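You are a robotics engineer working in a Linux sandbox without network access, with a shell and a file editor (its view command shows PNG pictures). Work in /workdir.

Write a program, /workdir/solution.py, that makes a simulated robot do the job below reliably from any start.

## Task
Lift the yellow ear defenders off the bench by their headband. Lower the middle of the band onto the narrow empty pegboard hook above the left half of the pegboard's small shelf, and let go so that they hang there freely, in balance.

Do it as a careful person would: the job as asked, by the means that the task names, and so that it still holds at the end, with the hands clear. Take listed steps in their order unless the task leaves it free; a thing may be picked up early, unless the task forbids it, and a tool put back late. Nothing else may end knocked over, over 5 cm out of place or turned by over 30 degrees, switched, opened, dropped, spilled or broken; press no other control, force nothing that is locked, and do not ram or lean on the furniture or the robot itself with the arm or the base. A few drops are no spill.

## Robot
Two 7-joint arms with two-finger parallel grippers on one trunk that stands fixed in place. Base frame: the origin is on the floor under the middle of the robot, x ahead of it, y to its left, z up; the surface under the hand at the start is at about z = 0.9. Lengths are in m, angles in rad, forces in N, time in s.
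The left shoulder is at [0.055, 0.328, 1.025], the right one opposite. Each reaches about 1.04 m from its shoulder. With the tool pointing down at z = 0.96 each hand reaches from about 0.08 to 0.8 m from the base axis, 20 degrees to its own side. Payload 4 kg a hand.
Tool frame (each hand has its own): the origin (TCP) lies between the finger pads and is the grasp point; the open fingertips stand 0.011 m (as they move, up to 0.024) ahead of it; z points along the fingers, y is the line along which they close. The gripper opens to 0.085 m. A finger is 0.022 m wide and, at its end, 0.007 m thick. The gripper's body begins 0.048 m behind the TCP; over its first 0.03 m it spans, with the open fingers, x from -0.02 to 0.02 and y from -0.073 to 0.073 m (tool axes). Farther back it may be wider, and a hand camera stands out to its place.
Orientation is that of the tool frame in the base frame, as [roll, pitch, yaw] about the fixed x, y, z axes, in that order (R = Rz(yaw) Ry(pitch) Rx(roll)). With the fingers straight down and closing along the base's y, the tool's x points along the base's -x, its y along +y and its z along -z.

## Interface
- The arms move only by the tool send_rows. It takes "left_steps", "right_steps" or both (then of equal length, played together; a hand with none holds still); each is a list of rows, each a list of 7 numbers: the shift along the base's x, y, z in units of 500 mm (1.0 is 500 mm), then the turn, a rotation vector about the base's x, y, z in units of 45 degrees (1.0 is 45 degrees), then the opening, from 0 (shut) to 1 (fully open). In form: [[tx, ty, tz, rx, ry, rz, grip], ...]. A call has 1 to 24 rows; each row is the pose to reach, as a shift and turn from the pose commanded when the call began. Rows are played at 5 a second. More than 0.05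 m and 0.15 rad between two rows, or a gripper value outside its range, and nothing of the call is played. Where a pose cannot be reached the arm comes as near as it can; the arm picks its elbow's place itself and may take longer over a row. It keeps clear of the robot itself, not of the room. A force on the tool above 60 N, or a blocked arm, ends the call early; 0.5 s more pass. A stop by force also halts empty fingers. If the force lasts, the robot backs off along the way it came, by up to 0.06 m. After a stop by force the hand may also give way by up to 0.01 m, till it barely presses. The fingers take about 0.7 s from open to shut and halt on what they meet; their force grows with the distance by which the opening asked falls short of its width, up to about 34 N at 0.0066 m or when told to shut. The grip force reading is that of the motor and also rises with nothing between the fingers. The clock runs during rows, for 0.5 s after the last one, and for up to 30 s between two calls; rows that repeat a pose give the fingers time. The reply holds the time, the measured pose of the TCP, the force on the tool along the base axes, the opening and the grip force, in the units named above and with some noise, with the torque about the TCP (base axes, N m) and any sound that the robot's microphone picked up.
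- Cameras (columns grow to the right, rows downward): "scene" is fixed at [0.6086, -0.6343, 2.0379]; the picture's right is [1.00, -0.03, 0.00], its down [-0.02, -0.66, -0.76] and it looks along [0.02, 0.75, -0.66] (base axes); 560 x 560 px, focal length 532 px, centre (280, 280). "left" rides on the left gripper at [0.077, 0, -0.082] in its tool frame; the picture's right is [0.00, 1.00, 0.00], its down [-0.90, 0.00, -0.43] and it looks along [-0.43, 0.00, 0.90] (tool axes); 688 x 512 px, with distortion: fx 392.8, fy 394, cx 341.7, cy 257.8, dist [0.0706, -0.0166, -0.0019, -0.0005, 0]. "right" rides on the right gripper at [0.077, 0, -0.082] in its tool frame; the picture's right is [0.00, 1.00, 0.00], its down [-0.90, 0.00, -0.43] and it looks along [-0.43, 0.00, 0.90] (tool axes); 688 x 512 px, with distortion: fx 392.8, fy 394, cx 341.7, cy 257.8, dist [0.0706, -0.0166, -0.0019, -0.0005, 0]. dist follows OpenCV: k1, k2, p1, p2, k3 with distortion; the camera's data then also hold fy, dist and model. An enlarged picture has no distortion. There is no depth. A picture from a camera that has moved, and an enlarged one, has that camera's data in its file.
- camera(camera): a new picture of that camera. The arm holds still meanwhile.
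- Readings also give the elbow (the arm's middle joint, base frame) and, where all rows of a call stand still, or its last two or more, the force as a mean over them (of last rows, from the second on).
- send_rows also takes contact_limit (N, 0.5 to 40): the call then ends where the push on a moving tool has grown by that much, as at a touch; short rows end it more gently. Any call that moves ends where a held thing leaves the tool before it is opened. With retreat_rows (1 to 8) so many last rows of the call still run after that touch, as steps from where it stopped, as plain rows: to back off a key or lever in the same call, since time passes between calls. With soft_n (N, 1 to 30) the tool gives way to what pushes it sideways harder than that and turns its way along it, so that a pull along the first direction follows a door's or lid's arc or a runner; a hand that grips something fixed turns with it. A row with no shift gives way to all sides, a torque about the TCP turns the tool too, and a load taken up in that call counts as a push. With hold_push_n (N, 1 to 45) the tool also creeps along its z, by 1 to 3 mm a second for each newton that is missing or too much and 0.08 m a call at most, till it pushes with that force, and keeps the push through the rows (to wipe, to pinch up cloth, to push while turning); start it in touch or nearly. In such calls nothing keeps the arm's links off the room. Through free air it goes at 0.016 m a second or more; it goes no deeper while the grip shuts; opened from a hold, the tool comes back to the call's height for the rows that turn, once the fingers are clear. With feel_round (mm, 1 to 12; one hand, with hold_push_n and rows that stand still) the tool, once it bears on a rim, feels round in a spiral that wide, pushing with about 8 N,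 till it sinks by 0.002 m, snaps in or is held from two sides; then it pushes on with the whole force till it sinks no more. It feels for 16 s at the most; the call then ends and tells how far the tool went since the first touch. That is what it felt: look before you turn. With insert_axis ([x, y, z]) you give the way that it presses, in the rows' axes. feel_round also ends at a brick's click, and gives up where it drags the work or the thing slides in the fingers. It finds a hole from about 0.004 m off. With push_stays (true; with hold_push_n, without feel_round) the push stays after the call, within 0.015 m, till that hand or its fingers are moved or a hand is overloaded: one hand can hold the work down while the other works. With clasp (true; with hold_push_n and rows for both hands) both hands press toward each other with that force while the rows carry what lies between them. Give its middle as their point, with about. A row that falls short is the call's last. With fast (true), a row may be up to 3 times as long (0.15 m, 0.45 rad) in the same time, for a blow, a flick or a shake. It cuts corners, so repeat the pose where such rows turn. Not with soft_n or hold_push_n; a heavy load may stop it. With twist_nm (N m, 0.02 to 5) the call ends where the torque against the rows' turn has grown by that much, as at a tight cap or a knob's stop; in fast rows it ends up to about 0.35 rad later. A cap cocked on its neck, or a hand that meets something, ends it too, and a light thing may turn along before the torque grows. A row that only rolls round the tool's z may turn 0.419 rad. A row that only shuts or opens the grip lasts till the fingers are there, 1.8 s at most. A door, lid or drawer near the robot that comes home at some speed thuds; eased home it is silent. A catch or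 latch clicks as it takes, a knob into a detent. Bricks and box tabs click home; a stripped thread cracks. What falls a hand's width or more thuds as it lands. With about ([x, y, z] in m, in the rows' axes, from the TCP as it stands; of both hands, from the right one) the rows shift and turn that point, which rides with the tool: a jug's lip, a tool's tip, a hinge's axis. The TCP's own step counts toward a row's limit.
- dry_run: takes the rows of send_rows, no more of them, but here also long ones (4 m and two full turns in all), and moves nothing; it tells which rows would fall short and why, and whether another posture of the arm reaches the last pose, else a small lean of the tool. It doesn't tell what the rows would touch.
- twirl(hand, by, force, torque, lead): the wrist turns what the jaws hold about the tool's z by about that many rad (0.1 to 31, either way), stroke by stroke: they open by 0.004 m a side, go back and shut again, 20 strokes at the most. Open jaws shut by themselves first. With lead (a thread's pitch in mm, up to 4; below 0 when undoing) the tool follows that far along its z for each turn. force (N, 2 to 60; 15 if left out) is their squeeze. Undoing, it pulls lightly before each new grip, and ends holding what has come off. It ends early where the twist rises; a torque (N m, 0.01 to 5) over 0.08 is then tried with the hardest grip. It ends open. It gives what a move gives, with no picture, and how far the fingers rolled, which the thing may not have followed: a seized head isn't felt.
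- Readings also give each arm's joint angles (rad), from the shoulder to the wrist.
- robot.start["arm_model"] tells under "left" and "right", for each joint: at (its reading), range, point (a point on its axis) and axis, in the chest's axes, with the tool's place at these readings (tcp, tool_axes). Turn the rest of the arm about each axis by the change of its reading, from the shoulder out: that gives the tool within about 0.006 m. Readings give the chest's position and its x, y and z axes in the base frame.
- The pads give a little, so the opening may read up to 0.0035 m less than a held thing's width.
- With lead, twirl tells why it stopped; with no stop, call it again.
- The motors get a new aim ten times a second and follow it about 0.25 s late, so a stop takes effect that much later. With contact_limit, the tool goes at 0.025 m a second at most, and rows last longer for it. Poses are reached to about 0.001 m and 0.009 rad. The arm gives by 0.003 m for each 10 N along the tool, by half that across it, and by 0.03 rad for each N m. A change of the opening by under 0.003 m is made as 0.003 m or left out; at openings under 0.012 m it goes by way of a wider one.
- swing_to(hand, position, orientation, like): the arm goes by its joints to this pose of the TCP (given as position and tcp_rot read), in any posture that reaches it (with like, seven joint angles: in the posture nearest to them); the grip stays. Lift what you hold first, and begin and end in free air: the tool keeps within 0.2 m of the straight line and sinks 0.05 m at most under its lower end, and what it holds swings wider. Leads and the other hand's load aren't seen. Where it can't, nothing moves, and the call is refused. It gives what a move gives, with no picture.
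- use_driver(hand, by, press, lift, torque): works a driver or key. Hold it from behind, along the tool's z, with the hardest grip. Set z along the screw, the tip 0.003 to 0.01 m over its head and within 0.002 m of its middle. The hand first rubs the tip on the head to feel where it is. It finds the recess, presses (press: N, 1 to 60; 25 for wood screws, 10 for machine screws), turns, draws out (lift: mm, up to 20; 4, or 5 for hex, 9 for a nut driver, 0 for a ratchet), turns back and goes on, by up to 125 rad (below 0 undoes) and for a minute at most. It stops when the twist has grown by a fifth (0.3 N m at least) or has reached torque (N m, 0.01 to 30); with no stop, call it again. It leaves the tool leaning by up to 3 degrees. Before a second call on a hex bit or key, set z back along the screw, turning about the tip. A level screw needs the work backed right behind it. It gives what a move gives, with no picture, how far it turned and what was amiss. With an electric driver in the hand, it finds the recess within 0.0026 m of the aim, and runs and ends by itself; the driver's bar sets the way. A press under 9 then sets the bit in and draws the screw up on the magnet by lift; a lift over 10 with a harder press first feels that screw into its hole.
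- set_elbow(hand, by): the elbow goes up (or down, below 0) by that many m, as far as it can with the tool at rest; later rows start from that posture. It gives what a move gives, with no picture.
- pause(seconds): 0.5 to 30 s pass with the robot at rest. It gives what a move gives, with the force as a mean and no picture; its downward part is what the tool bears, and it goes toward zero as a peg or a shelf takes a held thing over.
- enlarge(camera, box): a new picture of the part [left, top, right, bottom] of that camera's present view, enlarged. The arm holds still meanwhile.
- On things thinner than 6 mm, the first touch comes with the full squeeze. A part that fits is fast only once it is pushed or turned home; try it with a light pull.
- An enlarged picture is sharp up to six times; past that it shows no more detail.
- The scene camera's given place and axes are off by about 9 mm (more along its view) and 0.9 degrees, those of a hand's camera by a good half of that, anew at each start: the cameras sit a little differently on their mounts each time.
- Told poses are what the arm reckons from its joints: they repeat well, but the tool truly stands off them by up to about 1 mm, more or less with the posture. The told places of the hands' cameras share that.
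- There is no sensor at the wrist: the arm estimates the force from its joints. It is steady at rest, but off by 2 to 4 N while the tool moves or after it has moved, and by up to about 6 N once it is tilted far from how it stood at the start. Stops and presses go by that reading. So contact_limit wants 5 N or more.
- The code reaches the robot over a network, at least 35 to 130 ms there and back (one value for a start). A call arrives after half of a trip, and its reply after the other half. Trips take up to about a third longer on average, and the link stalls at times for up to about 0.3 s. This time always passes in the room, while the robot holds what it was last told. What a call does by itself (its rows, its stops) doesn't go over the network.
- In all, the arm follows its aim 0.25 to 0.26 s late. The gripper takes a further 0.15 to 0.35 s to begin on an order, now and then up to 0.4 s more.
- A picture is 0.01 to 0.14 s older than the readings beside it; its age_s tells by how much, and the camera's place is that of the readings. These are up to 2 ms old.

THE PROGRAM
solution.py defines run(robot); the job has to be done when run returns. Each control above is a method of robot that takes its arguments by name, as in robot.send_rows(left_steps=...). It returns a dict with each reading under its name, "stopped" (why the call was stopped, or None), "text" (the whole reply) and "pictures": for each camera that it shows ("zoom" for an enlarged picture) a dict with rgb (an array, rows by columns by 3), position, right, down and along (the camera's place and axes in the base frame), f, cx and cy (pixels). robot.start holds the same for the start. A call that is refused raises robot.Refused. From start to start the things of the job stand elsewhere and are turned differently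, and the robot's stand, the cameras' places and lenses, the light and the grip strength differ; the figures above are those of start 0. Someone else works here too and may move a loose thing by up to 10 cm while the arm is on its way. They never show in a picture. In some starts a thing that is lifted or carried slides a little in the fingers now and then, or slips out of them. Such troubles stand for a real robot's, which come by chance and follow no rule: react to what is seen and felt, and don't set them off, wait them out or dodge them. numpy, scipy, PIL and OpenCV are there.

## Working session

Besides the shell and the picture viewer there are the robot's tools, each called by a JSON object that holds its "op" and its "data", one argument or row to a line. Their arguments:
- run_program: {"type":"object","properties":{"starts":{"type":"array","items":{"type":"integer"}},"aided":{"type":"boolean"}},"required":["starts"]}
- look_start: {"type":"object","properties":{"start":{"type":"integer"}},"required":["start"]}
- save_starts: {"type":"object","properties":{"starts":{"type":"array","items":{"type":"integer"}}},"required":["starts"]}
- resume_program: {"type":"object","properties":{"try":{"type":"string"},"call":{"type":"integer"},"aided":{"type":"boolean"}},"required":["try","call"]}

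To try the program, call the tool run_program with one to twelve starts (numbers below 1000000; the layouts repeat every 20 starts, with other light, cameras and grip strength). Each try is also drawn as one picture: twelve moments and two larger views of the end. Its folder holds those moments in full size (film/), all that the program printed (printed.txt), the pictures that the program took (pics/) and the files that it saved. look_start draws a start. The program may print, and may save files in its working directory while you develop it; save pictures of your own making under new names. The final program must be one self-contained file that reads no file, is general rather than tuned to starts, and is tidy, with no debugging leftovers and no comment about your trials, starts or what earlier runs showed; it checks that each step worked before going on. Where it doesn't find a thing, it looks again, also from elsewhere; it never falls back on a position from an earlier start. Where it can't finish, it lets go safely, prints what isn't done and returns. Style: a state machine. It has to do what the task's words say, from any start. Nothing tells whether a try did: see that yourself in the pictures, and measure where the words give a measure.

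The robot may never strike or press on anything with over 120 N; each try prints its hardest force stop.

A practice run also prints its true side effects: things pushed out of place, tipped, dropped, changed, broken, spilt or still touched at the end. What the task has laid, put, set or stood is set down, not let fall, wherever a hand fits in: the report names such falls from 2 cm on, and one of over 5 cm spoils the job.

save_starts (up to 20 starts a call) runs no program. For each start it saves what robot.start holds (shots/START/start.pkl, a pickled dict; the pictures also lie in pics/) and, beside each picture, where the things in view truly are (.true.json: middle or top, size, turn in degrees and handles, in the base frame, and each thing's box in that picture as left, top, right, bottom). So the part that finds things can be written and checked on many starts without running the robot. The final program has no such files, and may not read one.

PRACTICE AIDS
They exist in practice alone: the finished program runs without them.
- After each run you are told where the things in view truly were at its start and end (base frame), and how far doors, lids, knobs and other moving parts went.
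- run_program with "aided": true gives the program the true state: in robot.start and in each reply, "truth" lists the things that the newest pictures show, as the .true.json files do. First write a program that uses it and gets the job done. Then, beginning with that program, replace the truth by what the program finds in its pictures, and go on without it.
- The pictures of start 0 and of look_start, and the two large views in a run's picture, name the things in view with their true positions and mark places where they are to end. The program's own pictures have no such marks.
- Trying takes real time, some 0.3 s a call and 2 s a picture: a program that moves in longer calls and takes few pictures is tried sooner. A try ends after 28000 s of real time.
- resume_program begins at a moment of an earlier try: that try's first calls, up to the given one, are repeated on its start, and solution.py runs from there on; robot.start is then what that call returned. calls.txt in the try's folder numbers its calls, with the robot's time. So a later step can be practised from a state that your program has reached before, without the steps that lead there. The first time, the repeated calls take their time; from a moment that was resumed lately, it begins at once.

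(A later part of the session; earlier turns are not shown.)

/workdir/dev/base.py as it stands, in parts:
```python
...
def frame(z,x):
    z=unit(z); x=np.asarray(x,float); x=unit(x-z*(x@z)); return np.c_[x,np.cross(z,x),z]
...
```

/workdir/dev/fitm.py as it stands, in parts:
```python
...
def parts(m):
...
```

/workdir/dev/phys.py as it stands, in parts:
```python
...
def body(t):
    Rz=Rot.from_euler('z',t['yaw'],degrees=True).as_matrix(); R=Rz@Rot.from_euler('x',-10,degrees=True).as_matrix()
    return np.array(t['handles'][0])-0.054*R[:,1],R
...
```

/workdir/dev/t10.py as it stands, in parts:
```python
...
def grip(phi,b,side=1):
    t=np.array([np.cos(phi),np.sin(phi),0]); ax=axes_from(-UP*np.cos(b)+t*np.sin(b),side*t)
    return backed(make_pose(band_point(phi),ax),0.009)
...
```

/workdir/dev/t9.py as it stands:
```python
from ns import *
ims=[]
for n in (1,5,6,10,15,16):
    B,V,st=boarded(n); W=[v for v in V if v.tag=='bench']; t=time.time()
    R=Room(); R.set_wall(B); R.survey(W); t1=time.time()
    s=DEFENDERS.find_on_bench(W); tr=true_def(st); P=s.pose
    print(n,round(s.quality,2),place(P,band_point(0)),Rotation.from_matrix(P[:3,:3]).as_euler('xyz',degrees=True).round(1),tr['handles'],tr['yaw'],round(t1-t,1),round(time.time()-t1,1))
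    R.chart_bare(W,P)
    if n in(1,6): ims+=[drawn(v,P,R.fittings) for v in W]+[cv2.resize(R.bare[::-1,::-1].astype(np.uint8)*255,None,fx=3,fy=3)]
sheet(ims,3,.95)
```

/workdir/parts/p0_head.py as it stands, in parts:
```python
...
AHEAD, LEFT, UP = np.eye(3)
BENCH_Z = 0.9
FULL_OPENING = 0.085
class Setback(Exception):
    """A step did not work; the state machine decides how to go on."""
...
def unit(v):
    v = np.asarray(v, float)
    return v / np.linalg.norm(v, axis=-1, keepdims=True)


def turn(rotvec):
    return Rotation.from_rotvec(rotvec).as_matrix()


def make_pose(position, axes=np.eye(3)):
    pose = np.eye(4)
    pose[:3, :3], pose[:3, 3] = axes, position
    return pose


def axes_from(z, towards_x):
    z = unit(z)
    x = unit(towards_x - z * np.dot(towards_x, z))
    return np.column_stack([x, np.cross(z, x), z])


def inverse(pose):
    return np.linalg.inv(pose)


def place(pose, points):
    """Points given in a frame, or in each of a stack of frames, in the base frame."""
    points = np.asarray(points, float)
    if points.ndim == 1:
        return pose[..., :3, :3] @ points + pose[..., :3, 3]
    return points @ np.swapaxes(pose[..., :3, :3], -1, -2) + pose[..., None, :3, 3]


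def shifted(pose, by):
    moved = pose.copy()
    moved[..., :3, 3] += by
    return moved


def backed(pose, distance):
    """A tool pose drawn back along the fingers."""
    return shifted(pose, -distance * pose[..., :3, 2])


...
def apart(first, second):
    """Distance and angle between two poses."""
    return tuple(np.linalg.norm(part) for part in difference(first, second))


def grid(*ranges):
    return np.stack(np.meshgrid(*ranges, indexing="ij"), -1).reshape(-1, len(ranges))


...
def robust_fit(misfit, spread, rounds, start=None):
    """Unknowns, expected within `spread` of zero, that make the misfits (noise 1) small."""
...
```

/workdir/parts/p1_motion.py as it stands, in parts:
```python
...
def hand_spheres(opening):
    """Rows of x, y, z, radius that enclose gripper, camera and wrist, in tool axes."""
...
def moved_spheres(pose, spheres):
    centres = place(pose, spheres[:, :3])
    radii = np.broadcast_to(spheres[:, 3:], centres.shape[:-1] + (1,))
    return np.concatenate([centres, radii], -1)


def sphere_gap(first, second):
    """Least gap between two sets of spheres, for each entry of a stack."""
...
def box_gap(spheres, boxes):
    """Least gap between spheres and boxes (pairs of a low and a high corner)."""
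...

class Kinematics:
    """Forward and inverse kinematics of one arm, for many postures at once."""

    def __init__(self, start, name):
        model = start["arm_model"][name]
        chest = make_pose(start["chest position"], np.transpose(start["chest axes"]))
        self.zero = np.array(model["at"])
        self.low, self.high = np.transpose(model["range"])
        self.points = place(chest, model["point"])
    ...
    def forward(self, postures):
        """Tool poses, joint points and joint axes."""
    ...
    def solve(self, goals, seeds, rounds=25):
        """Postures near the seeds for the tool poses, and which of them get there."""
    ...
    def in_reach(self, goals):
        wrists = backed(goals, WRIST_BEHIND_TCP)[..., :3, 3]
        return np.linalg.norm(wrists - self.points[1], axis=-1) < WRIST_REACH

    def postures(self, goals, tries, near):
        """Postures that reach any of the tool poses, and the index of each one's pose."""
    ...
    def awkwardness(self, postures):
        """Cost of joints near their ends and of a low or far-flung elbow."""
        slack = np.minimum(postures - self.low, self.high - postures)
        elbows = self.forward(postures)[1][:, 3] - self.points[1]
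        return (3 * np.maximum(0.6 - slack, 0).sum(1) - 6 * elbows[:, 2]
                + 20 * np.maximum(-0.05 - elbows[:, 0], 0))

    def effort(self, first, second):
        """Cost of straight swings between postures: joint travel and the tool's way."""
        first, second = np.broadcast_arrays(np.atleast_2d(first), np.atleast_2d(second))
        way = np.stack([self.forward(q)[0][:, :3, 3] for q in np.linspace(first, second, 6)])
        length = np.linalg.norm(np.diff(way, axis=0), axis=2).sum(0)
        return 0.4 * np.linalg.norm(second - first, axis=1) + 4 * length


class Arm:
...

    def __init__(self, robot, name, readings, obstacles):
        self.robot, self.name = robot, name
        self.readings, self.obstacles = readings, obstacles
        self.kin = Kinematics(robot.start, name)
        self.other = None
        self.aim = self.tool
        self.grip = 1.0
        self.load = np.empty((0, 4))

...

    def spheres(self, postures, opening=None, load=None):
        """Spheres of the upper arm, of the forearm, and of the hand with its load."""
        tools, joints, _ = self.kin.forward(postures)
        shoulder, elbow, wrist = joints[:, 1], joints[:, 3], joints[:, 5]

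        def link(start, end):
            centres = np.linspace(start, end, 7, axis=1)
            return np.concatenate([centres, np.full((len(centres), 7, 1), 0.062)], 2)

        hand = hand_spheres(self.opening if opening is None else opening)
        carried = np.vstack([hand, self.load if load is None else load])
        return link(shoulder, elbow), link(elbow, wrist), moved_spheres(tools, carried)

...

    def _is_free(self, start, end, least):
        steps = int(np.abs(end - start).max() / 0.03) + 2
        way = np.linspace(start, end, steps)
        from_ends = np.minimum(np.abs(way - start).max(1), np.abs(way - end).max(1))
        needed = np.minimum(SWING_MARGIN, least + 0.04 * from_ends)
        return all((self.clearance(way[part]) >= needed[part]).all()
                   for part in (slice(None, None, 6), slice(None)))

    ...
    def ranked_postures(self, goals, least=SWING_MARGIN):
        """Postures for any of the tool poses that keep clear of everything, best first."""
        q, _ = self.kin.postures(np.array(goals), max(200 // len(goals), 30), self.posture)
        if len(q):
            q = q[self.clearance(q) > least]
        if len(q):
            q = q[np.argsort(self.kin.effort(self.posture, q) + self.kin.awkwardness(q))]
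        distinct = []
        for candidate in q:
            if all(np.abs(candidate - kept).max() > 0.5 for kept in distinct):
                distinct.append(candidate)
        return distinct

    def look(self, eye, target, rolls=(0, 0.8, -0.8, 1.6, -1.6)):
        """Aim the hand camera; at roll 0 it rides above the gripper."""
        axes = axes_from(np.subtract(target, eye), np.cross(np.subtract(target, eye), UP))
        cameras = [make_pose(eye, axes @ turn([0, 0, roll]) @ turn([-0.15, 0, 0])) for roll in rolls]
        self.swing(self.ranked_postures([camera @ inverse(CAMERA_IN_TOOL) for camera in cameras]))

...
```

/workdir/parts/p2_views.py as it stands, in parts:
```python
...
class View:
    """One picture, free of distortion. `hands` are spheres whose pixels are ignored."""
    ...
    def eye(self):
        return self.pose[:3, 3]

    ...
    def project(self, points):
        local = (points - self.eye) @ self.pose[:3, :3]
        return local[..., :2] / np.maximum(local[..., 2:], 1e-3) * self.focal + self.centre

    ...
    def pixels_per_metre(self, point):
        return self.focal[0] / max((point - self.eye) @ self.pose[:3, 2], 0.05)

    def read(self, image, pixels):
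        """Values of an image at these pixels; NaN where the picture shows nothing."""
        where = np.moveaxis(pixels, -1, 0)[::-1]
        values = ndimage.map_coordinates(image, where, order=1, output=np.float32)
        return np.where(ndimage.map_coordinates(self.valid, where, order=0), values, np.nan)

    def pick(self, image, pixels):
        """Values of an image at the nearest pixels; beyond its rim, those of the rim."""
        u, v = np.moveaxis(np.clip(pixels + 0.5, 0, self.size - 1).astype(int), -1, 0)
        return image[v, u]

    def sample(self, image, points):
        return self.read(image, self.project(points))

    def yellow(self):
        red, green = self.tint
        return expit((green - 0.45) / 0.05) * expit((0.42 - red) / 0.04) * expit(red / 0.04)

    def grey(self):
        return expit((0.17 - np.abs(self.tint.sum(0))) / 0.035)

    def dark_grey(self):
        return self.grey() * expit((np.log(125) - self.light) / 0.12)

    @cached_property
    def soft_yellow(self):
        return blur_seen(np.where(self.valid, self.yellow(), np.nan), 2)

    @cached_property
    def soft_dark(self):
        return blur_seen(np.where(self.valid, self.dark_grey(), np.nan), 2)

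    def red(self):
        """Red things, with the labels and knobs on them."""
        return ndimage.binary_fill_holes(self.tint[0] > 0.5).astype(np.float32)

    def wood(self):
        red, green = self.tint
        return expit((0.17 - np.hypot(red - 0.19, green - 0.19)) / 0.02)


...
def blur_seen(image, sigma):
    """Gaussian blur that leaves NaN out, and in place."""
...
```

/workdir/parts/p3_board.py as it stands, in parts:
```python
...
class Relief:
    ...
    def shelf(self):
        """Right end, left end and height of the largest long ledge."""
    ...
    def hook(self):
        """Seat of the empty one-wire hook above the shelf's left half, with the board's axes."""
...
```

```bash
cd /workdir; git mv 2>/dev/null; rm parts/p4_room.py parts/p5_defenders.py
cat > parts/p4_shapes.py <<'E'
# ------------------------------------------------------------------ shapes in pictures

OTHER, GREY, COLOURED = range(3)
Outline = namedtuple("Outline", "points normals colours painted")
Sighting = namedtuple("Sighting", "pose quality")


class Shape:
    """A thing of known shape: convex parts, each either grey or coloured."""

    def __init__(self, parts, colours):
        self.parts, self.colours = parts, np.array(colours)
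        self.vertices = np.vstack(parts)
        self.middle = (self.vertices.min(0) + self.vertices.max(0)) / 2

    def _ranges(self, eye):
        return np.array([np.linalg.norm(part.mean(0) - eye) for part in self.parts])

    def nudged(self, pose, six):
        """The pose shifted, and turned about the thing's middle, in base axes; also for stacks."""
        poses = np.tile(pose, six.shape[:-1] + (1, 1))
        poses[..., :3, :3] = turn(six[..., 3:]) @ pose[:3, :3]
        return shifted(poses, six[..., :3] + place(pose, self.middle) - place(poses, self.middle))

    def outline(self, view, pose):
        """The borders that a picture should show: points of the shape, with outward normals."""
        order = np.argsort(-self._ranges(place(inverse(pose), view.eye)))
        layers = np.zeros(view.valid.shape, np.uint8)
        spacing = max(4, 0.003 * view.pixels_per_metre(pose[:3, 3]))
        samples = []
        for layer, index in enumerate(order, 1):
            pixels = np.clip(view.project(place(pose, self.parts[index])), -2000, 2000)
            hull = cv2.convexHull(pixels.astype(np.float32), returnPoints=False)[:, 0]
            cv2.fillConvexPoly(layers, np.int32(np.round(16 * pixels[hull])), layer, shift=4)
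            hull = np.append(hull, hull[0])
            corners, sides = self.parts[index][hull], np.diff(pixels[hull], axis=0)
            lengths = np.linalg.norm(sides, axis=1, keepdims=True) + 1e-9
            ends = np.cumsum(lengths)
            along = np.arange(spacing / 2, ends[-1], spacing)
            k = np.searchsorted(ends, along)
            points = corners[k + 1] - (ends[k] - along)[:, None] / lengths[k] * (corners[k + 1] - corners[k])
            normals = sides[k, ::-1] * [1, -1] / lengths[k]
            samples.append(np.column_stack([points, normals, np.full(len(k), layer)]))
        points, normals, own = np.split(np.vstack(samples), [3, 5], axis=1)
        own = own[:, 0].astype(int)
        colours = np.append(OTHER, self.colours[order])
        pixels = view.project(place(pose, points))
        inside, outside = (view.pick(layers, pixels + step * normals) for step in (-1.5, 2.5))
        shown = (colours[inside] == colours[own]) & (colours[outside] != colours[own]) & (outside < own)
        return Outline(points[shown], normals[shown], colours[own[shown]], colours[layers])

    def search(self, views, maps, guess, spread, rounds=3):
        """The pose near a guess at whose outline the colours change most.

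        `maps` holds, for each view, a map of the grey parts' colour and one of the others'.
        """
        rng = np.random.default_rng(0)
        for size in 0.5 ** np.arange(rounds):
            poses = self.nudged(guess, np.vstack([np.zeros(6), rng.normal(size=(400, 6)) * spread * size]))
            total, count = np.zeros(len(poses)), 1
            for view, images in zip(views, maps):
                points, normals, colours, _ = (part[::2] for part in self.outline(view, guess))
                pixels = view.project(place(poses, points))
                step = 0.0035 * view.pixels_per_metre(guess[:3, 3]) * normals
                for colour, image in zip((GREY, COLOURED), images):
                    mine = colours == colour
                    inside, outside = (view.pick(image, pixels[:, mine] + way * step[mine]) for way in (-1, 1))
                    total += np.nansum(inside - outside, axis=1)
                count += len(points)
            guess = poses[total.argmax()]
        return Sighting(guess, total.max() / count)

    def _borders(self, view, pose, reach):
        """Outline points, their normals, the picture's borders along those, and their strength."""
        points, normals, colours, painted = self.outline(view, pose)
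        pixels = view.project(place(pose, points))
        seen = view.pick(view.valid, pixels - 3 * normals) & view.pick(view.valid, pixels + 3 * normals)
        points, normals, colours, pixels = (part[seen] for part in (points, normals, colours, pixels))
        scale = view.pixels_per_metre(pose[:3, 3])
        reach = max(reach * scale, 3)
        offsets = np.arange(-reach - 3, reach + 3, 0.5)
        across = pixels[:, None] + offsets[:, None] * normals[:, None]
        chances = colour_chances(view, painted, int(0.02 * scale))
        profiles = np.where(colours[:, None] == GREY, *(view.read(image, across) for image in chances[1:]))
        drops = np.nan_to_num(ndimage.correlate1d(profiles, np.sign(np.arange(6, -7, -1)) / 6, mode="nearest"))
        best = (drops * np.exp(-0.5 * (offsets / reach) ** 2)).argmax(1)
        return points, normals, pixels + offsets[best, None] * normals, drops[np.arange(len(best)), best]

    def fit(self, views, guess, spread=(0.004,) * 3 + (0.04,) * 3):
        """Draw a pose onto the pictures' borders; its quality is the share of the outline that fits."""
        def misfit(six):
            pose = self.nudged(guess, six)
            return np.concatenate([((view.project(place(pose, points)) - targets) * normals).sum(1)
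                                   / (0.7 + 0.0007 * view.pixels_per_metre(guess[:3, 3]))
                                   for view, (points, normals, targets, _) in zip(views, clear)])

        six = np.zeros(6)
        for reach in (0.008, 0.006, 0.004, 0.003, 0.002, 0.002):
            borders = [self._borders(view, self.nudged(guess, six), reach) for view in views]
            clear = [[part[border[3] > 0.4] for part in border] for border in borders]
            if sum(len(border[0]) for border in clear) < 25:
                return Sighting(guess, 0)
            six = robust_fit(misfit, np.array(spread), 2, six)
        fitting = (np.abs(misfit(six)) < 1.2).sum()
        return Sighting(self.nudged(guess, six), fitting / sum(len(border[0]) for border in borders))


def colour_chances(view, painted, margin):
    """Each pixel's chance of each colour class, learnt from where a shape is now painted."""
    sizes = np.array([16, 32, 32])
    features = np.dstack([view.light, *view.tint])
    bins = np.clip(((features - [2.5, -0.3, -0.3]) / [0.2, 0.04, 0.05]).astype(int), 0, sizes - 1)
    bins = np.ravel_multi_index(np.moveaxis(bins, 2, 0), sizes)
    near = view.valid & (cv2.dilate(painted.astype(np.uint8), np.ones((2 * margin + 1,) * 2)) > 0)
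    shares = []
    for colour in (OTHER, GREY, COLOURED):
        region = near & (cv2.erode((painted == colour).astype(np.uint8), np.ones((3, 3))) > 0)
        counts = np.bincount(bins[region], minlength=sizes.prod()).reshape(sizes).astype(np.float32)
        shares.append(ndimage.gaussian_filter(counts, 0.7).ravel() / max(counts.sum(), 1) + 1e-6)
    return (np.array(shares) / sum(shares))[:, bins]


def best_of(sightings):
    return max(sightings, key=lambda seen: seen.quality)


E
cat > parts/p5_defenders.py <<'E'
# ------------------------------------------------------------------ ear defenders

# Their frame: origin in the middle of the band's arc, x across the cups, y to the band's middle.
BAND_RADII = np.array([0.0539, 0.0556, 0])
BAND_HALF_THICKNESS, BAND_HALF_WIDTH, BAND_END = 0.0029, 0.0171, 1.947
BAND_MIDDLE = np.array([0, BAND_RADII[1] - BAND_HALF_THICKNESS, 0])  # on its inner face
CUPS_MIDDLE = np.array([0, -0.0826, 0])
CUP_RADII = np.array([0, 0.0493, 0.0403])
CUSHION_RINGS = (0.0127, 0.815), (0.0169, 1), (0.0282, 1)  # x and scale
SHELL_RINGS = (0.0282, 1), (0.035, 1.009), (0.0519, 0.877), (0.0622, 0.473)
LYING_FLAT, LYING_ON_A_CUP = turn([-0.175, 0, 0]), turn([0, np.pi / 2, 0])
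TURNED_OVER = make_pose(np.zeros(3), turn([0, np.pi, 0]))  # which leaves their shape the same
GOOD_FIT, FAIR_FIT = 0.72, 0.55


def band_point(angle):
    """Point of the band's middle line, at an angle from its middle towards -x."""
    return BAND_RADII * [-np.sin(angle), np.cos(angle), 0]


class Defenders(Shape):
    """A dark band, and two cups with a dark cushion and a yellow shell each."""

    def __init__(self):
        def section(angle):
            width = BAND_HALF_WIDTH * (1 if abs(angle) < BAND_END else 0.35)
            outward = BAND_HALF_THICKNESS * unit(band_point(angle))
            return [band_point(angle) + i * a * outward + j * b * width * UP
                    for a, b in ((1, 0.85), (0.4, 1)) for i in (-1, 1) for j in (-1, 1)]

        sections = [section(angle) for angle in np.linspace(-BAND_END, BAND_END, 19)]
        band = [np.array(first + second) for first, second in zip(sections, sections[1:])]
        oval = CUP_RADII * [(0, np.cos(a), np.sin(a)) for a in np.linspace(0, 2 * np.pi, 28, endpoint=False)]
        cups = [np.vstack([CUPS_MIDDLE + side * x * AHEAD + scale * oval for x, scale in rings])
                for side in (-1, 1) for rings in (CUSHION_RINGS, SHELL_RINGS)]
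        super().__init__(band + cups, [GREY] * len(band) + [GREY, COLOURED] * 2)
        self.cup_spheres = grid([-0.028, 0.028], CUPS_MIDDLE[1] + np.array([-0.01, 0.01]), [0], [0.041])
        band_spheres = [(*band_point(angle), 0.017) for angle in np.linspace(-BAND_END, BAND_END, 9)]
        self.spheres = np.vstack([self.cup_spheres, band_spheres])

    def _ranges(self, eye):
        """A shell hides its cushion only from an eye outside their common face."""
        ranges = super()._ranges(eye)
        for cushion, side in ((-4, -1), (-2, 1)):
            ranges[cushion] = ranges[cushion + 1] + 1e-4 * np.sign(side * eye[0] - SHELL_RINGS[0][0])
        return ranges

    def resting(self, cups_at, yaw, lying=LYING_FLAT):
        axes = turn(yaw * UP) @ lying
        position = cups_at - axes @ CUPS_MIDDLE
        position[2] = BENCH_Z - (self.vertices @ axes[2]).min()
        return make_pose(position, axes)

    @staticmethod
    def _maps(views):
        return [(view.soft(view.dark_grey()), view.soft(view.yellow())) for view in views]

    def follow(self, views, guess, shift, angle):
        """Find them again, within about this shift and angle of a guess."""
        seen = self.fit(views, guess)
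        if seen.quality > GOOD_FIT:
            return seen
        rough = self.search(views, self._maps(views), guess, np.repeat([shift, angle], 3), rounds=4)
        return best_of([seen, self.fit(views, rough.pose)])

    def settled(self, views, seen):
        """The pose of a sighting; where it is nearly flat on the bench, fitted as quite so."""
        pose = seen.pose if seen.pose[2, 2] > 0 else seen.pose @ TURNED_OVER
        flat = self.resting(place(pose, CUPS_MIDDLE), np.arctan2(pose[1, 0], pose[0, 0]))
        shift, angle = apart(pose, flat)
        if shift > 0.012 or angle > 0.15:
            return pose
        lying = self.fit(views, flat, (0.004, 0.004, 1e-5, 1e-5, 1e-5, 0.04))
        return lying.pose if lying.quality > seen.quality - 0.12 else pose

    def find_on_bench(self, views):
        """Look for them anywhere on the bench, starting from the yellowest places."""
        spots = grid(np.arange(0.15, 0.88, 0.01), np.arange(-0.6, 0.6, 0.01), [BENCH_Z + 0.05])
        yellowness = np.nan_to_num(np.fmin.reduce([
            view.sample(cv2.GaussianBlur(view.yellow(), (0, 0), 20), spots) for view in views]))
        maps, best = self._maps(views), Sighting(None, 0)
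        for _ in range(3):
            if yellowness.max() < 0.08:
                break
            spot = spots[yellowness.argmax()]
            yellowness[np.linalg.norm(spots - spot, axis=1) < 0.08] = 0
            for lying in (LYING_FLAT, LYING_ON_A_CUP):
                rough = [self.search(views, maps, self.resting(spot, yaw, lying), [0.018, 0.018, 0, 0, 0, 0.2])
                         for yaw in np.arange(12) * np.pi / 6]
                for start in sorted(rough, key=lambda seen: -seen.quality)[:2]:
                    best = best_of([best, self.follow(views, start.pose, 0.012, 0.25)])
                    if best.quality > GOOD_FIT:
                        return best
        return best


DEFENDERS = Defenders()


E
cat > parts/p6_room.py <<'E'
# ------------------------------------------------------------------ bench

# Shapes of the bench's fittings: boxes about the middle of the foot, in the room's axes.
PRESS_BODY = np.array([[(-0.072, -0.080, 0), (0.072, 0.080, 0.028)],
                       [(0.070, -0.040, 0), (0.158, 0.040, 0.035)],
                       [(0.084, -0.022, 0), (0.142, 0.022, 0.190)],
                       [(-0.014, -0.026, 0.120), (0.142, 0.026, 0.190)]])
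PRESS_RAM_AND_LEVER = np.array([[(-0.012, -0.015, 0), (0.060, 0.015, 0.280)],
                                [(-0.020, 0.020, 0.100), (0.025, 0.065, 0.240)],
                                [(0.034, -0.028, 0.190), (0.090, 0.028, 0.280)],
                                [(0.034, -0.014, 0.190), (0.090, 0.014, 0.475)]])
SEALER_BODY = np.array([[(-0.062, -0.060, 0), (0.060, 0.060, 0.040)],
                        [(-0.030, -0.060, 0), (0.060, 0.060, 0.095)]])
SEALER_SWITCH_AND_PAD = np.array([[(-0.085, -0.025, 0), (-0.030, 0.025, 0.085)],
                                  [(-0.020, -0.040, 0), (0.060, 0.040, 0.112)]])
FAR = 3.0
SMALL_THINGS = 0.025  # height of what lies about on the bench
UNSEEN_SIDES = np.array([[(0.45, 0.45, 0), (FAR, FAR, BENCH_Z + 0.25)],
                         [(0.45, -FAR, 0), (FAR, -0.45, BENCH_Z + 0.25)]])


class Room:
    """What the arms keep out of, in axes squared to the pegboard, and where the bench is bare."""

    CELL = 0.005

    def __init__(self):
        # Until the room has been surveyed, the hands stay near the trunk or high up.
        self.frame = np.eye(4)
        self.wall = 0.7
        self.fittings = np.array([[(0.52, -FAR, 0), (FAR, FAR, BENCH_Z + 0.52)],
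                                  [(0.1, -FAR, 0), (FAR, FAR, BENCH_Z + 0.1)]])
        self.defenders = None  # their pose, while no hand holds them
        self.xs, self.ys = np.arange(0.2, 0.9, self.CELL), np.arange(-0.5, 0.5, self.CELL)
        self.margins = None

    def set_wall(self, board):
        """Keep off the board, with its hooks, tools and shelf."""
        self.frame = make_pose(np.zeros(3), board.frame[:3, :3])
        self.wall = place(inverse(self.frame), board.frame[:3, 3])[0] - 0.105

    def fixed_gap(self, spheres):
        """Gap to all that stands on the bench or hangs on the wall."""
        boxes = [*self.fittings, *UNSEEN_SIDES, np.array([(self.wall, -FAR, 0), (FAR, FAR, FAR)])]
        return box_gap(moved_spheres(inverse(self.frame), spheres), boxes)

    def gap(self, spheres):
        """Gap to everything, with the bench's top and the defenders."""
        gap = np.minimum(self.fixed_gap(spheres), height_over_bench(spheres) - SMALL_THINGS)
        if self.defenders is None:
            return gap
        return np.minimum(gap, sphere_gap(spheres, moved_spheres(self.defenders, DEFENDERS.spheres)))

    def _locate(self, views, colour, body, name):
        """Where a fitting of this colour and shape stands free on the bench."""
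        def share(points):
            points = place(self.frame, feet[:, None] + points)
            seen = [view.sample(image, points) for view, image in zip(views, maps)]
            return np.nan_to_num(seen, nan=0.5).mean((0, 2))

        maps = [view.soft(colour(view)) for view in views]
        feet = grid(np.arange(0.35, self.wall, 0.012), np.arange(-0.42, 0.42, 0.012), [BENCH_Z])
        within = np.vstack([grid(*np.linspace(low, high, 4).T) for low, high in body])
        front, right = body[0, 0, :2] - 0.04
        around = np.vstack([grid(np.linspace(front, 0, 5), [right, -right], [0]),
                            grid([front], np.linspace(right, -right, 8), [0])])
        scores = share(within) - 0.6 * share(around)
        if scores.max() < 0.5:
            raise Setback(f"the {name} was not found")
        shape = Shape([grid(*box.T) for box in body], [GREY] * len(body))
        seen = shape.search(views, [[image] for image in maps], self.frame @ make_pose(feet[scores.argmax()]),
                            [0.015, 0.015, 0, 0, 0, 0])
        return place(inverse(self.frame), seen.pose[:3, 3])

    def find_fittings(self, views):
        press = self._locate(views, View.grey, PRESS_BODY, "rivet press")
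        sealer = self._locate(views, View.red, SEALER_BODY, "heat sealer")
        self.fittings = np.vstack([press + PRESS_BODY, press + PRESS_RAM_AND_LEVER,
                                   sealer + SEALER_BODY, sealer + SEALER_SWITCH_AND_PAD])

    def chart_bare(self, views):
        """Note where the bench shows bare wood, or only the defenders lie."""
        cells = place(self.frame, grid(self.xs, self.ys, [BENCH_Z]))
        bare = np.fmax.reduce([view.sample(view.wood(), cells) for view in views]) > 0.5
        bare |= cKDTree(place(self.defenders, DEFENDERS.vertices)[:, :2]).query(cells[:, :2])[0] < 0.025
        taken = ndimage.binary_opening(~bare.reshape(len(self.xs), -1), [[1, 1]], border_value=1)
        self.margins = ndimage.distance_transform_edt(~taken) * self.CELL

    def bare_margin(self, points):
        """Distance from under these points to anything that lies on the bench."""
        where = (place(inverse(self.frame), points)[..., :2] - [self.xs[0], self.ys[0]]) / self.CELL
        return ndimage.map_coordinates(self.margins, np.moveaxis(where, -1, 0), order=1)


def height_over_bench(spheres):
    return (spheres[..., 2] - spheres[..., 3]).min(-1) - BENCH_Z


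E
cat > parts/p7_plan.py <<'E'
# ------------------------------------------------------------------ grips

OPEN_FOR_BAND = 0.036
HOVER = 0.10  # how far back along the fingers a grip is begun
LIFT = 0.12
READY, IN_FRONT = 0.15, 0.07  # how far out from the hook's seat the band waits and is aligned
OVER_TIP = 0.028  # height over the seat at which the band passes the hook's tip
UPRIGHT = np.column_stack([-LEFT, UP, -AHEAD])

Stance = namedtuple("Stance", "cost arm body grip hovering lifted")


def band_grip(angle, slant, camera_side=1):
    """A tool pose in the defenders' frame: fingers on both faces of the band, slanted along it."""
    along = np.array([np.cos(angle), np.sin(angle), 0])
    axes = axes_from(np.sin(slant) * along - np.cos(slant) * UP, camera_side * along)
    return backed(make_pose(band_point(angle), axes), 0.009)


def hanging(hook, out=0.0, up=0.0):
    """The defenders' pose on the hook, or this far out from and over its seat."""
    return hook @ make_pose(np.array([-out, 0, up]) - UPRIGHT @ BAND_MIDDLE, UPRIGHT)


class Planner:
    """Chooses the hand, the grip and, if need be, a spot on which to change grip."""

    def __init__(self, room, left, right, hook):
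        self.room, self.left, self.right, self.hook = room, left, right, hook
        ways = grid(np.radians(np.arange(40, 71, 5)), np.radians(np.arange(10, 31, 5)))
        ways = ways[[self.reaches_hook(inverse(band_grip(*way)), spare=0.015) for way in ways]]
        if not len(ways):
            raise Setback("the hook is out of reach")
        self.hang_grips = np.array([band_grip(*way) for way in ways])
        self.hang_costs = ways @ [2, 6]
        ways = grid(np.radians(np.arange(-75, 76, 15)), np.radians(np.arange(-30, 31, 15)), [1, -1])
        self.other_grips = np.array([band_grip(*way) for way in ways])
        self.other_costs = np.abs(ways) @ [2, 6, 0] + 1.5 * (ways[:, 0] * ways[:, 2] < 0)

    def reaches_hook(self, held, spare=0.0):
        """Whether the left hand, holding the defenders so, gets them onto the hook."""
        return self.left.kin.in_reach(hanging(self.hook, -spare, OVER_TIP) @ inverse(held))

    def ready_postures(self, held):
        """Postures of the left arm that hold the defenders ready to go straight onto the hook."""
        kin = self.left.kin
        q, _ = kin.postures(np.array([hanging(self.hook, 0, OVER_TIP) @ inverse(held)]), 120, self.left.posture)
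        if not len(q):
            return q
        ready, reached = kin.solve(hanging(self.hook, READY, OVER_TIP) @ inverse(held), q)
        costs = kin.awkwardness(q) + kin.awkwardness(ready) + kin.effort(self.left.posture, ready)
        return distinct(ready[reached][np.argsort(costs[reached])])

    def _hand_gap(self, tools):
        """Gap of the hand to the fittings on its way to these tool poses, and up from them."""
        way = [tools, backed(tools, HOVER / 2), backed(tools, HOVER), shifted(tools, LIFT / 2 * UP),
               shifted(tools, LIFT * UP)]
        return self.room.fixed_gap(moved_spheres(np.array(way), hand_spheres(OPEN_FOR_BAND))).min(0)

    def _stances(self, arm, bodies, grips, costs, keep=40):
        """Ways for an arm to take these grips on defenders that lie so, and to lift them; best first."""
        bodies, grips = np.broadcast_arrays(bodies, grips)
        tools = bodies @ grips
        hands = moved_spheres(tools, hand_spheres(OPEN_FOR_BAND))
        gaps = self._hand_gap(tools)
        fits = ((gaps > 0.012) & (height_over_bench(hands) > -0.004) & arm.kin.in_reach(tools)
                & (sphere_gap(hands, moved_spheres(bodies, DEFENDERS.cup_spheres)) > 0.002))
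        costs = costs + 60 * np.maximum(0.04 - gaps, 0)
        chosen = np.flatnonzero(fits)[np.argsort(costs[fits])][:keep]
        q, index = arm.kin.postures(tools[chosen], 16, arm.home)
        if not len(q):
            return []
        index = chosen[index]
        hovering, can_hover = arm.kin.solve(backed(tools[index], HOVER), q, 10)
        lifted, can_lift = arm.kin.solve(shifted(tools[index], LIFT * UP), q, 10)
        fine = can_hover & can_lift
        for posture in (q, hovering, lifted):
            fine &= np.abs(posture - q).max(1) < 0.9
            fine &= arm.clearance_at_work(posture, OPEN_FOR_BAND) > 0.012
        costs = costs[index] + np.max([arm.kin.awkwardness(posture) for posture in (q, hovering, lifted)], axis=0)
        costs += 0.5 * arm.kin.effort(arm.posture, hovering)
        return [Stance(costs[k], arm, bodies[index[k]], grips[index[k]], hovering[k], lifted[k])
                for k in np.flatnonzero(fine)[np.argsort(costs[fine])]]

    def _either_way_up(self, arm, body, grips, costs):
        return [stance for pose in (body, body @ TURNED_OVER) for stance in self._stances(arm, pose, grips, costs)]

    def for_hanging(self, body):
        """Stances in which the left hand takes a grip that reaches the hook."""
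        return sorted(self._either_way_up(self.left, body, self.hang_grips, self.hang_costs), key=lambda s: s.cost)

    def for_moving(self, body):
        """Stances in which either hand takes any grip on the band."""
        stances = [stance for arm in (self.left, self.right)
                   for stance in self._either_way_up(arm, body, self.other_grips, self.other_costs)]
        return sorted(stances, key=lambda stance: stance.cost)

    @cached_property
    def _spots(self):
        """Poses on the bare bench from which the left hand can hang them, and their costs."""
        places = grid(np.arange(0.36, 0.65, 0.02), np.arange(-0.2, 0.25, 0.02), np.arange(12) * np.pi / 6)
        bodies = np.array([DEFENDERS.resting(np.array([x, y, 0]), yaw) for x, y, yaw in places])
        spheres = moved_spheres(bodies, DEFENDERS.spheres)
        margins = np.minimum((self.room.bare_margin(spheres[..., :3]) - 0.7 * spheres[..., 3]).min(1),
                             self.room.fixed_gap(spheres))
        bodies, costs = bodies[margins > 0.01], 60 * np.maximum(0.04 - margins[margins > 0.01], 0)
        stances = self._stances(self.left, bodies, self.hang_grips[self.hang_costs.argmin()], costs, keep=150)
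        best = {stance.body.tobytes(): stance for stance in reversed(stances)}
        return np.array([stance.body for stance in best.values()]), np.array([s.cost for s in best.values()])

    def for_setting_down(self, arm, held):
        """Stances in which an arm lays what it holds on one of those spots."""
        bodies, costs = self._spots
        if not len(bodies):
            return []
        stances = [stance for way_up in (np.eye(4), TURNED_OVER)
                   for stance in self._stances(arm, bodies @ way_up, inverse(held), costs, keep=60)]
        return sorted(stances, key=lambda stance: stance.cost)


E
python - <<'E'
p=open('/workdir/parts/p2_views.py').read()
a=p.index("    @cached_property\n    def soft_yellow"); b=p.index("    def red(self)")
p=p[:a]+p[b:]
p=p.replace('''    def yellow(self)''','''    def soft(self, image):
        """A colour map, blurred, with NaN where the picture shows nothing."""
        return blur_seen(np.where(self.valid, image, np.nan), 2)

    def yellow(self)''')
open('/workdir/parts/p2_views.py','w').write(p)
p=open('/workdir/parts/p1_motion.py').read()
p=p.replace('''    def __init__(self, robot, name, readings, obstacles):
        self.robot, self.name = robot, name
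        self.readings, self.obstacles = readings, obstacles
        self.kin = Kinematics(robot.start, name)
        self.other = None
        self.aim = self.tool
''','''    def __init__(self, robot, name, readings, room):
        self.robot, self.name = robot, name
        self.readings, self.room = readings, room
        self.kin = Kinematics(robot.start, name)
        self.other = None
        self.home = self.posture
        self.aim = self.tool
''')
a=p.index("    def spheres(self"); b=p.index("    def _is_free")
p=p[:a]+'''    def hand(self):
        return moved_spheres(self.tool, hand_spheres(self.opening))

    def spheres(self, postures, hand):
        """Spheres of the arm in these postures, and their gaps between hand and upper arm."""
        def link(start, end):
            centres = np.linspace(start, end, 7, axis=1)
            return np.concatenate([centres, np.full((len(centres), 7, 1), 0.062)], 2)

        tools, joints, _ = self.kin.forward(postures)
        upper, fore = link(joints[:, 1], joints[:, 3]), link(joints[:, 3], joints[:, 5])
        hand = moved_spheres(tools, hand)
        return np.concatenate([upper[:, 2:], fore, hand], 1), sphere_gap(hand, upper)

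    def _carried(self):
        return np.vstack([hand_spheres(self.opening), self.load])

    def clearance(self, postures):
        """Gap of each posture to the room, the arm itself and the other arm."""
        spheres, own = self.spheres(postures, self._carried())
        other = self.other.spheres(self.other.posture, self.other._carried())[0][0]
        return np.min([own, self.room.gap(spheres), sphere_gap(spheres, other) - 0.02], axis=0)

    def clearance_at_work(self, postures, opening):
        """The same for the bare hand down at the bench, with the other arm at home."""
        spheres, own = self.spheres(postures, hand_spheres(opening))
        other = self.other.spheres(self.other.home, hand_spheres(FULL_OPENING))[0][0]
        return np.min([own, self.room.fixed_gap(spheres), sphere_gap(spheres, other) - 0.03], axis=0)

'''+p[b:]
a=p.index("        distinct = []"); b=p.index("    def look(")
p=p[:a]+"        return distinct(q)\n\n"+p[b:]
p=p.replace('''class Kinematics:''','''def distinct(postures):
    """The postures in their order, without those that are close to an earlier one."""
    kept = []
    for posture in postures:
        if all(np.abs(posture - earlier).max() > 0.5 for earlier in kept):
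            kept.append(posture)
    return kept


class Kinematics:''')
p=p.rstrip()+"\n\n\n"
open('/workdir/parts/p1_motion.py','w').write(p)
E
cd dev; sed -i 's/R.survey(W)/R.find_fittings(W); print(R.fittings[0].mean(0),R.fittings[8].mean(0))/; s/P=s.pose/P=DEFENDERS.settled(W,s)/; s/R.chart_bare(W,P)/R.defenders=P; R.chart_bare(W)/; s/R.bare\[::-1,::-1\].astype(np.uint8)\*255/R.margins[::-1,::-1]*3000/' t9.py; python t9.py
```

```text
[0.5551 0.1643 0.914 ] [ 0.6307 -0.2233  0.92  ]
1 0.76 [ 0.5818 -0.0399  0.917 ] [-10.  -0.  80.] [[0.582, -0.038, 0.917]] 80.0 0.5 1.7
[0.555  0.1661 0.914 ] [ 0.6295 -0.2229  0.92  ]
5 0.79 [0.6853 0.084  0.917 ] [-10.    0.  -12.8] [[0.686, 0.085, 0.917]] -13.0 0.5 1.8
[0.5534 0.2073 0.914 ] [ 0.627  -0.1692  0.92  ]
6 0.84 [ 0.6    -0.0683  0.917 ] [-10.   -0.  179.1] [[0.6, -0.068, 0.917]] 179.0 0.3 1.2
[0.5552 0.1625 0.914 ] [ 0.6316 -0.2237  0.92  ]
10 0.87 [ 0.4822 -0.0488  0.917 ] [-10.    0.  105.7] [[0.482, -0.05, 0.917]] 106.0 0.3 1.3
[0.5555 0.2079 0.914 ] [ 0.6281 -0.1686  0.92  ]
15 0.93 [0.4518 0.0141 0.917 ] [-10.    0.   79.4] [[0.451, 0.014, 0.917]] 79.0 0.3 1.3
[0.5546 0.1654 0.914 ] [ 0.6311 -0.2234  0.92  ]
16 0.85 [ 0.4837 -0.0515  0.917 ] [-10.   0. 118.] [[0.483, -0.052, 0.917]] 118.0 0.3 1.3
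```

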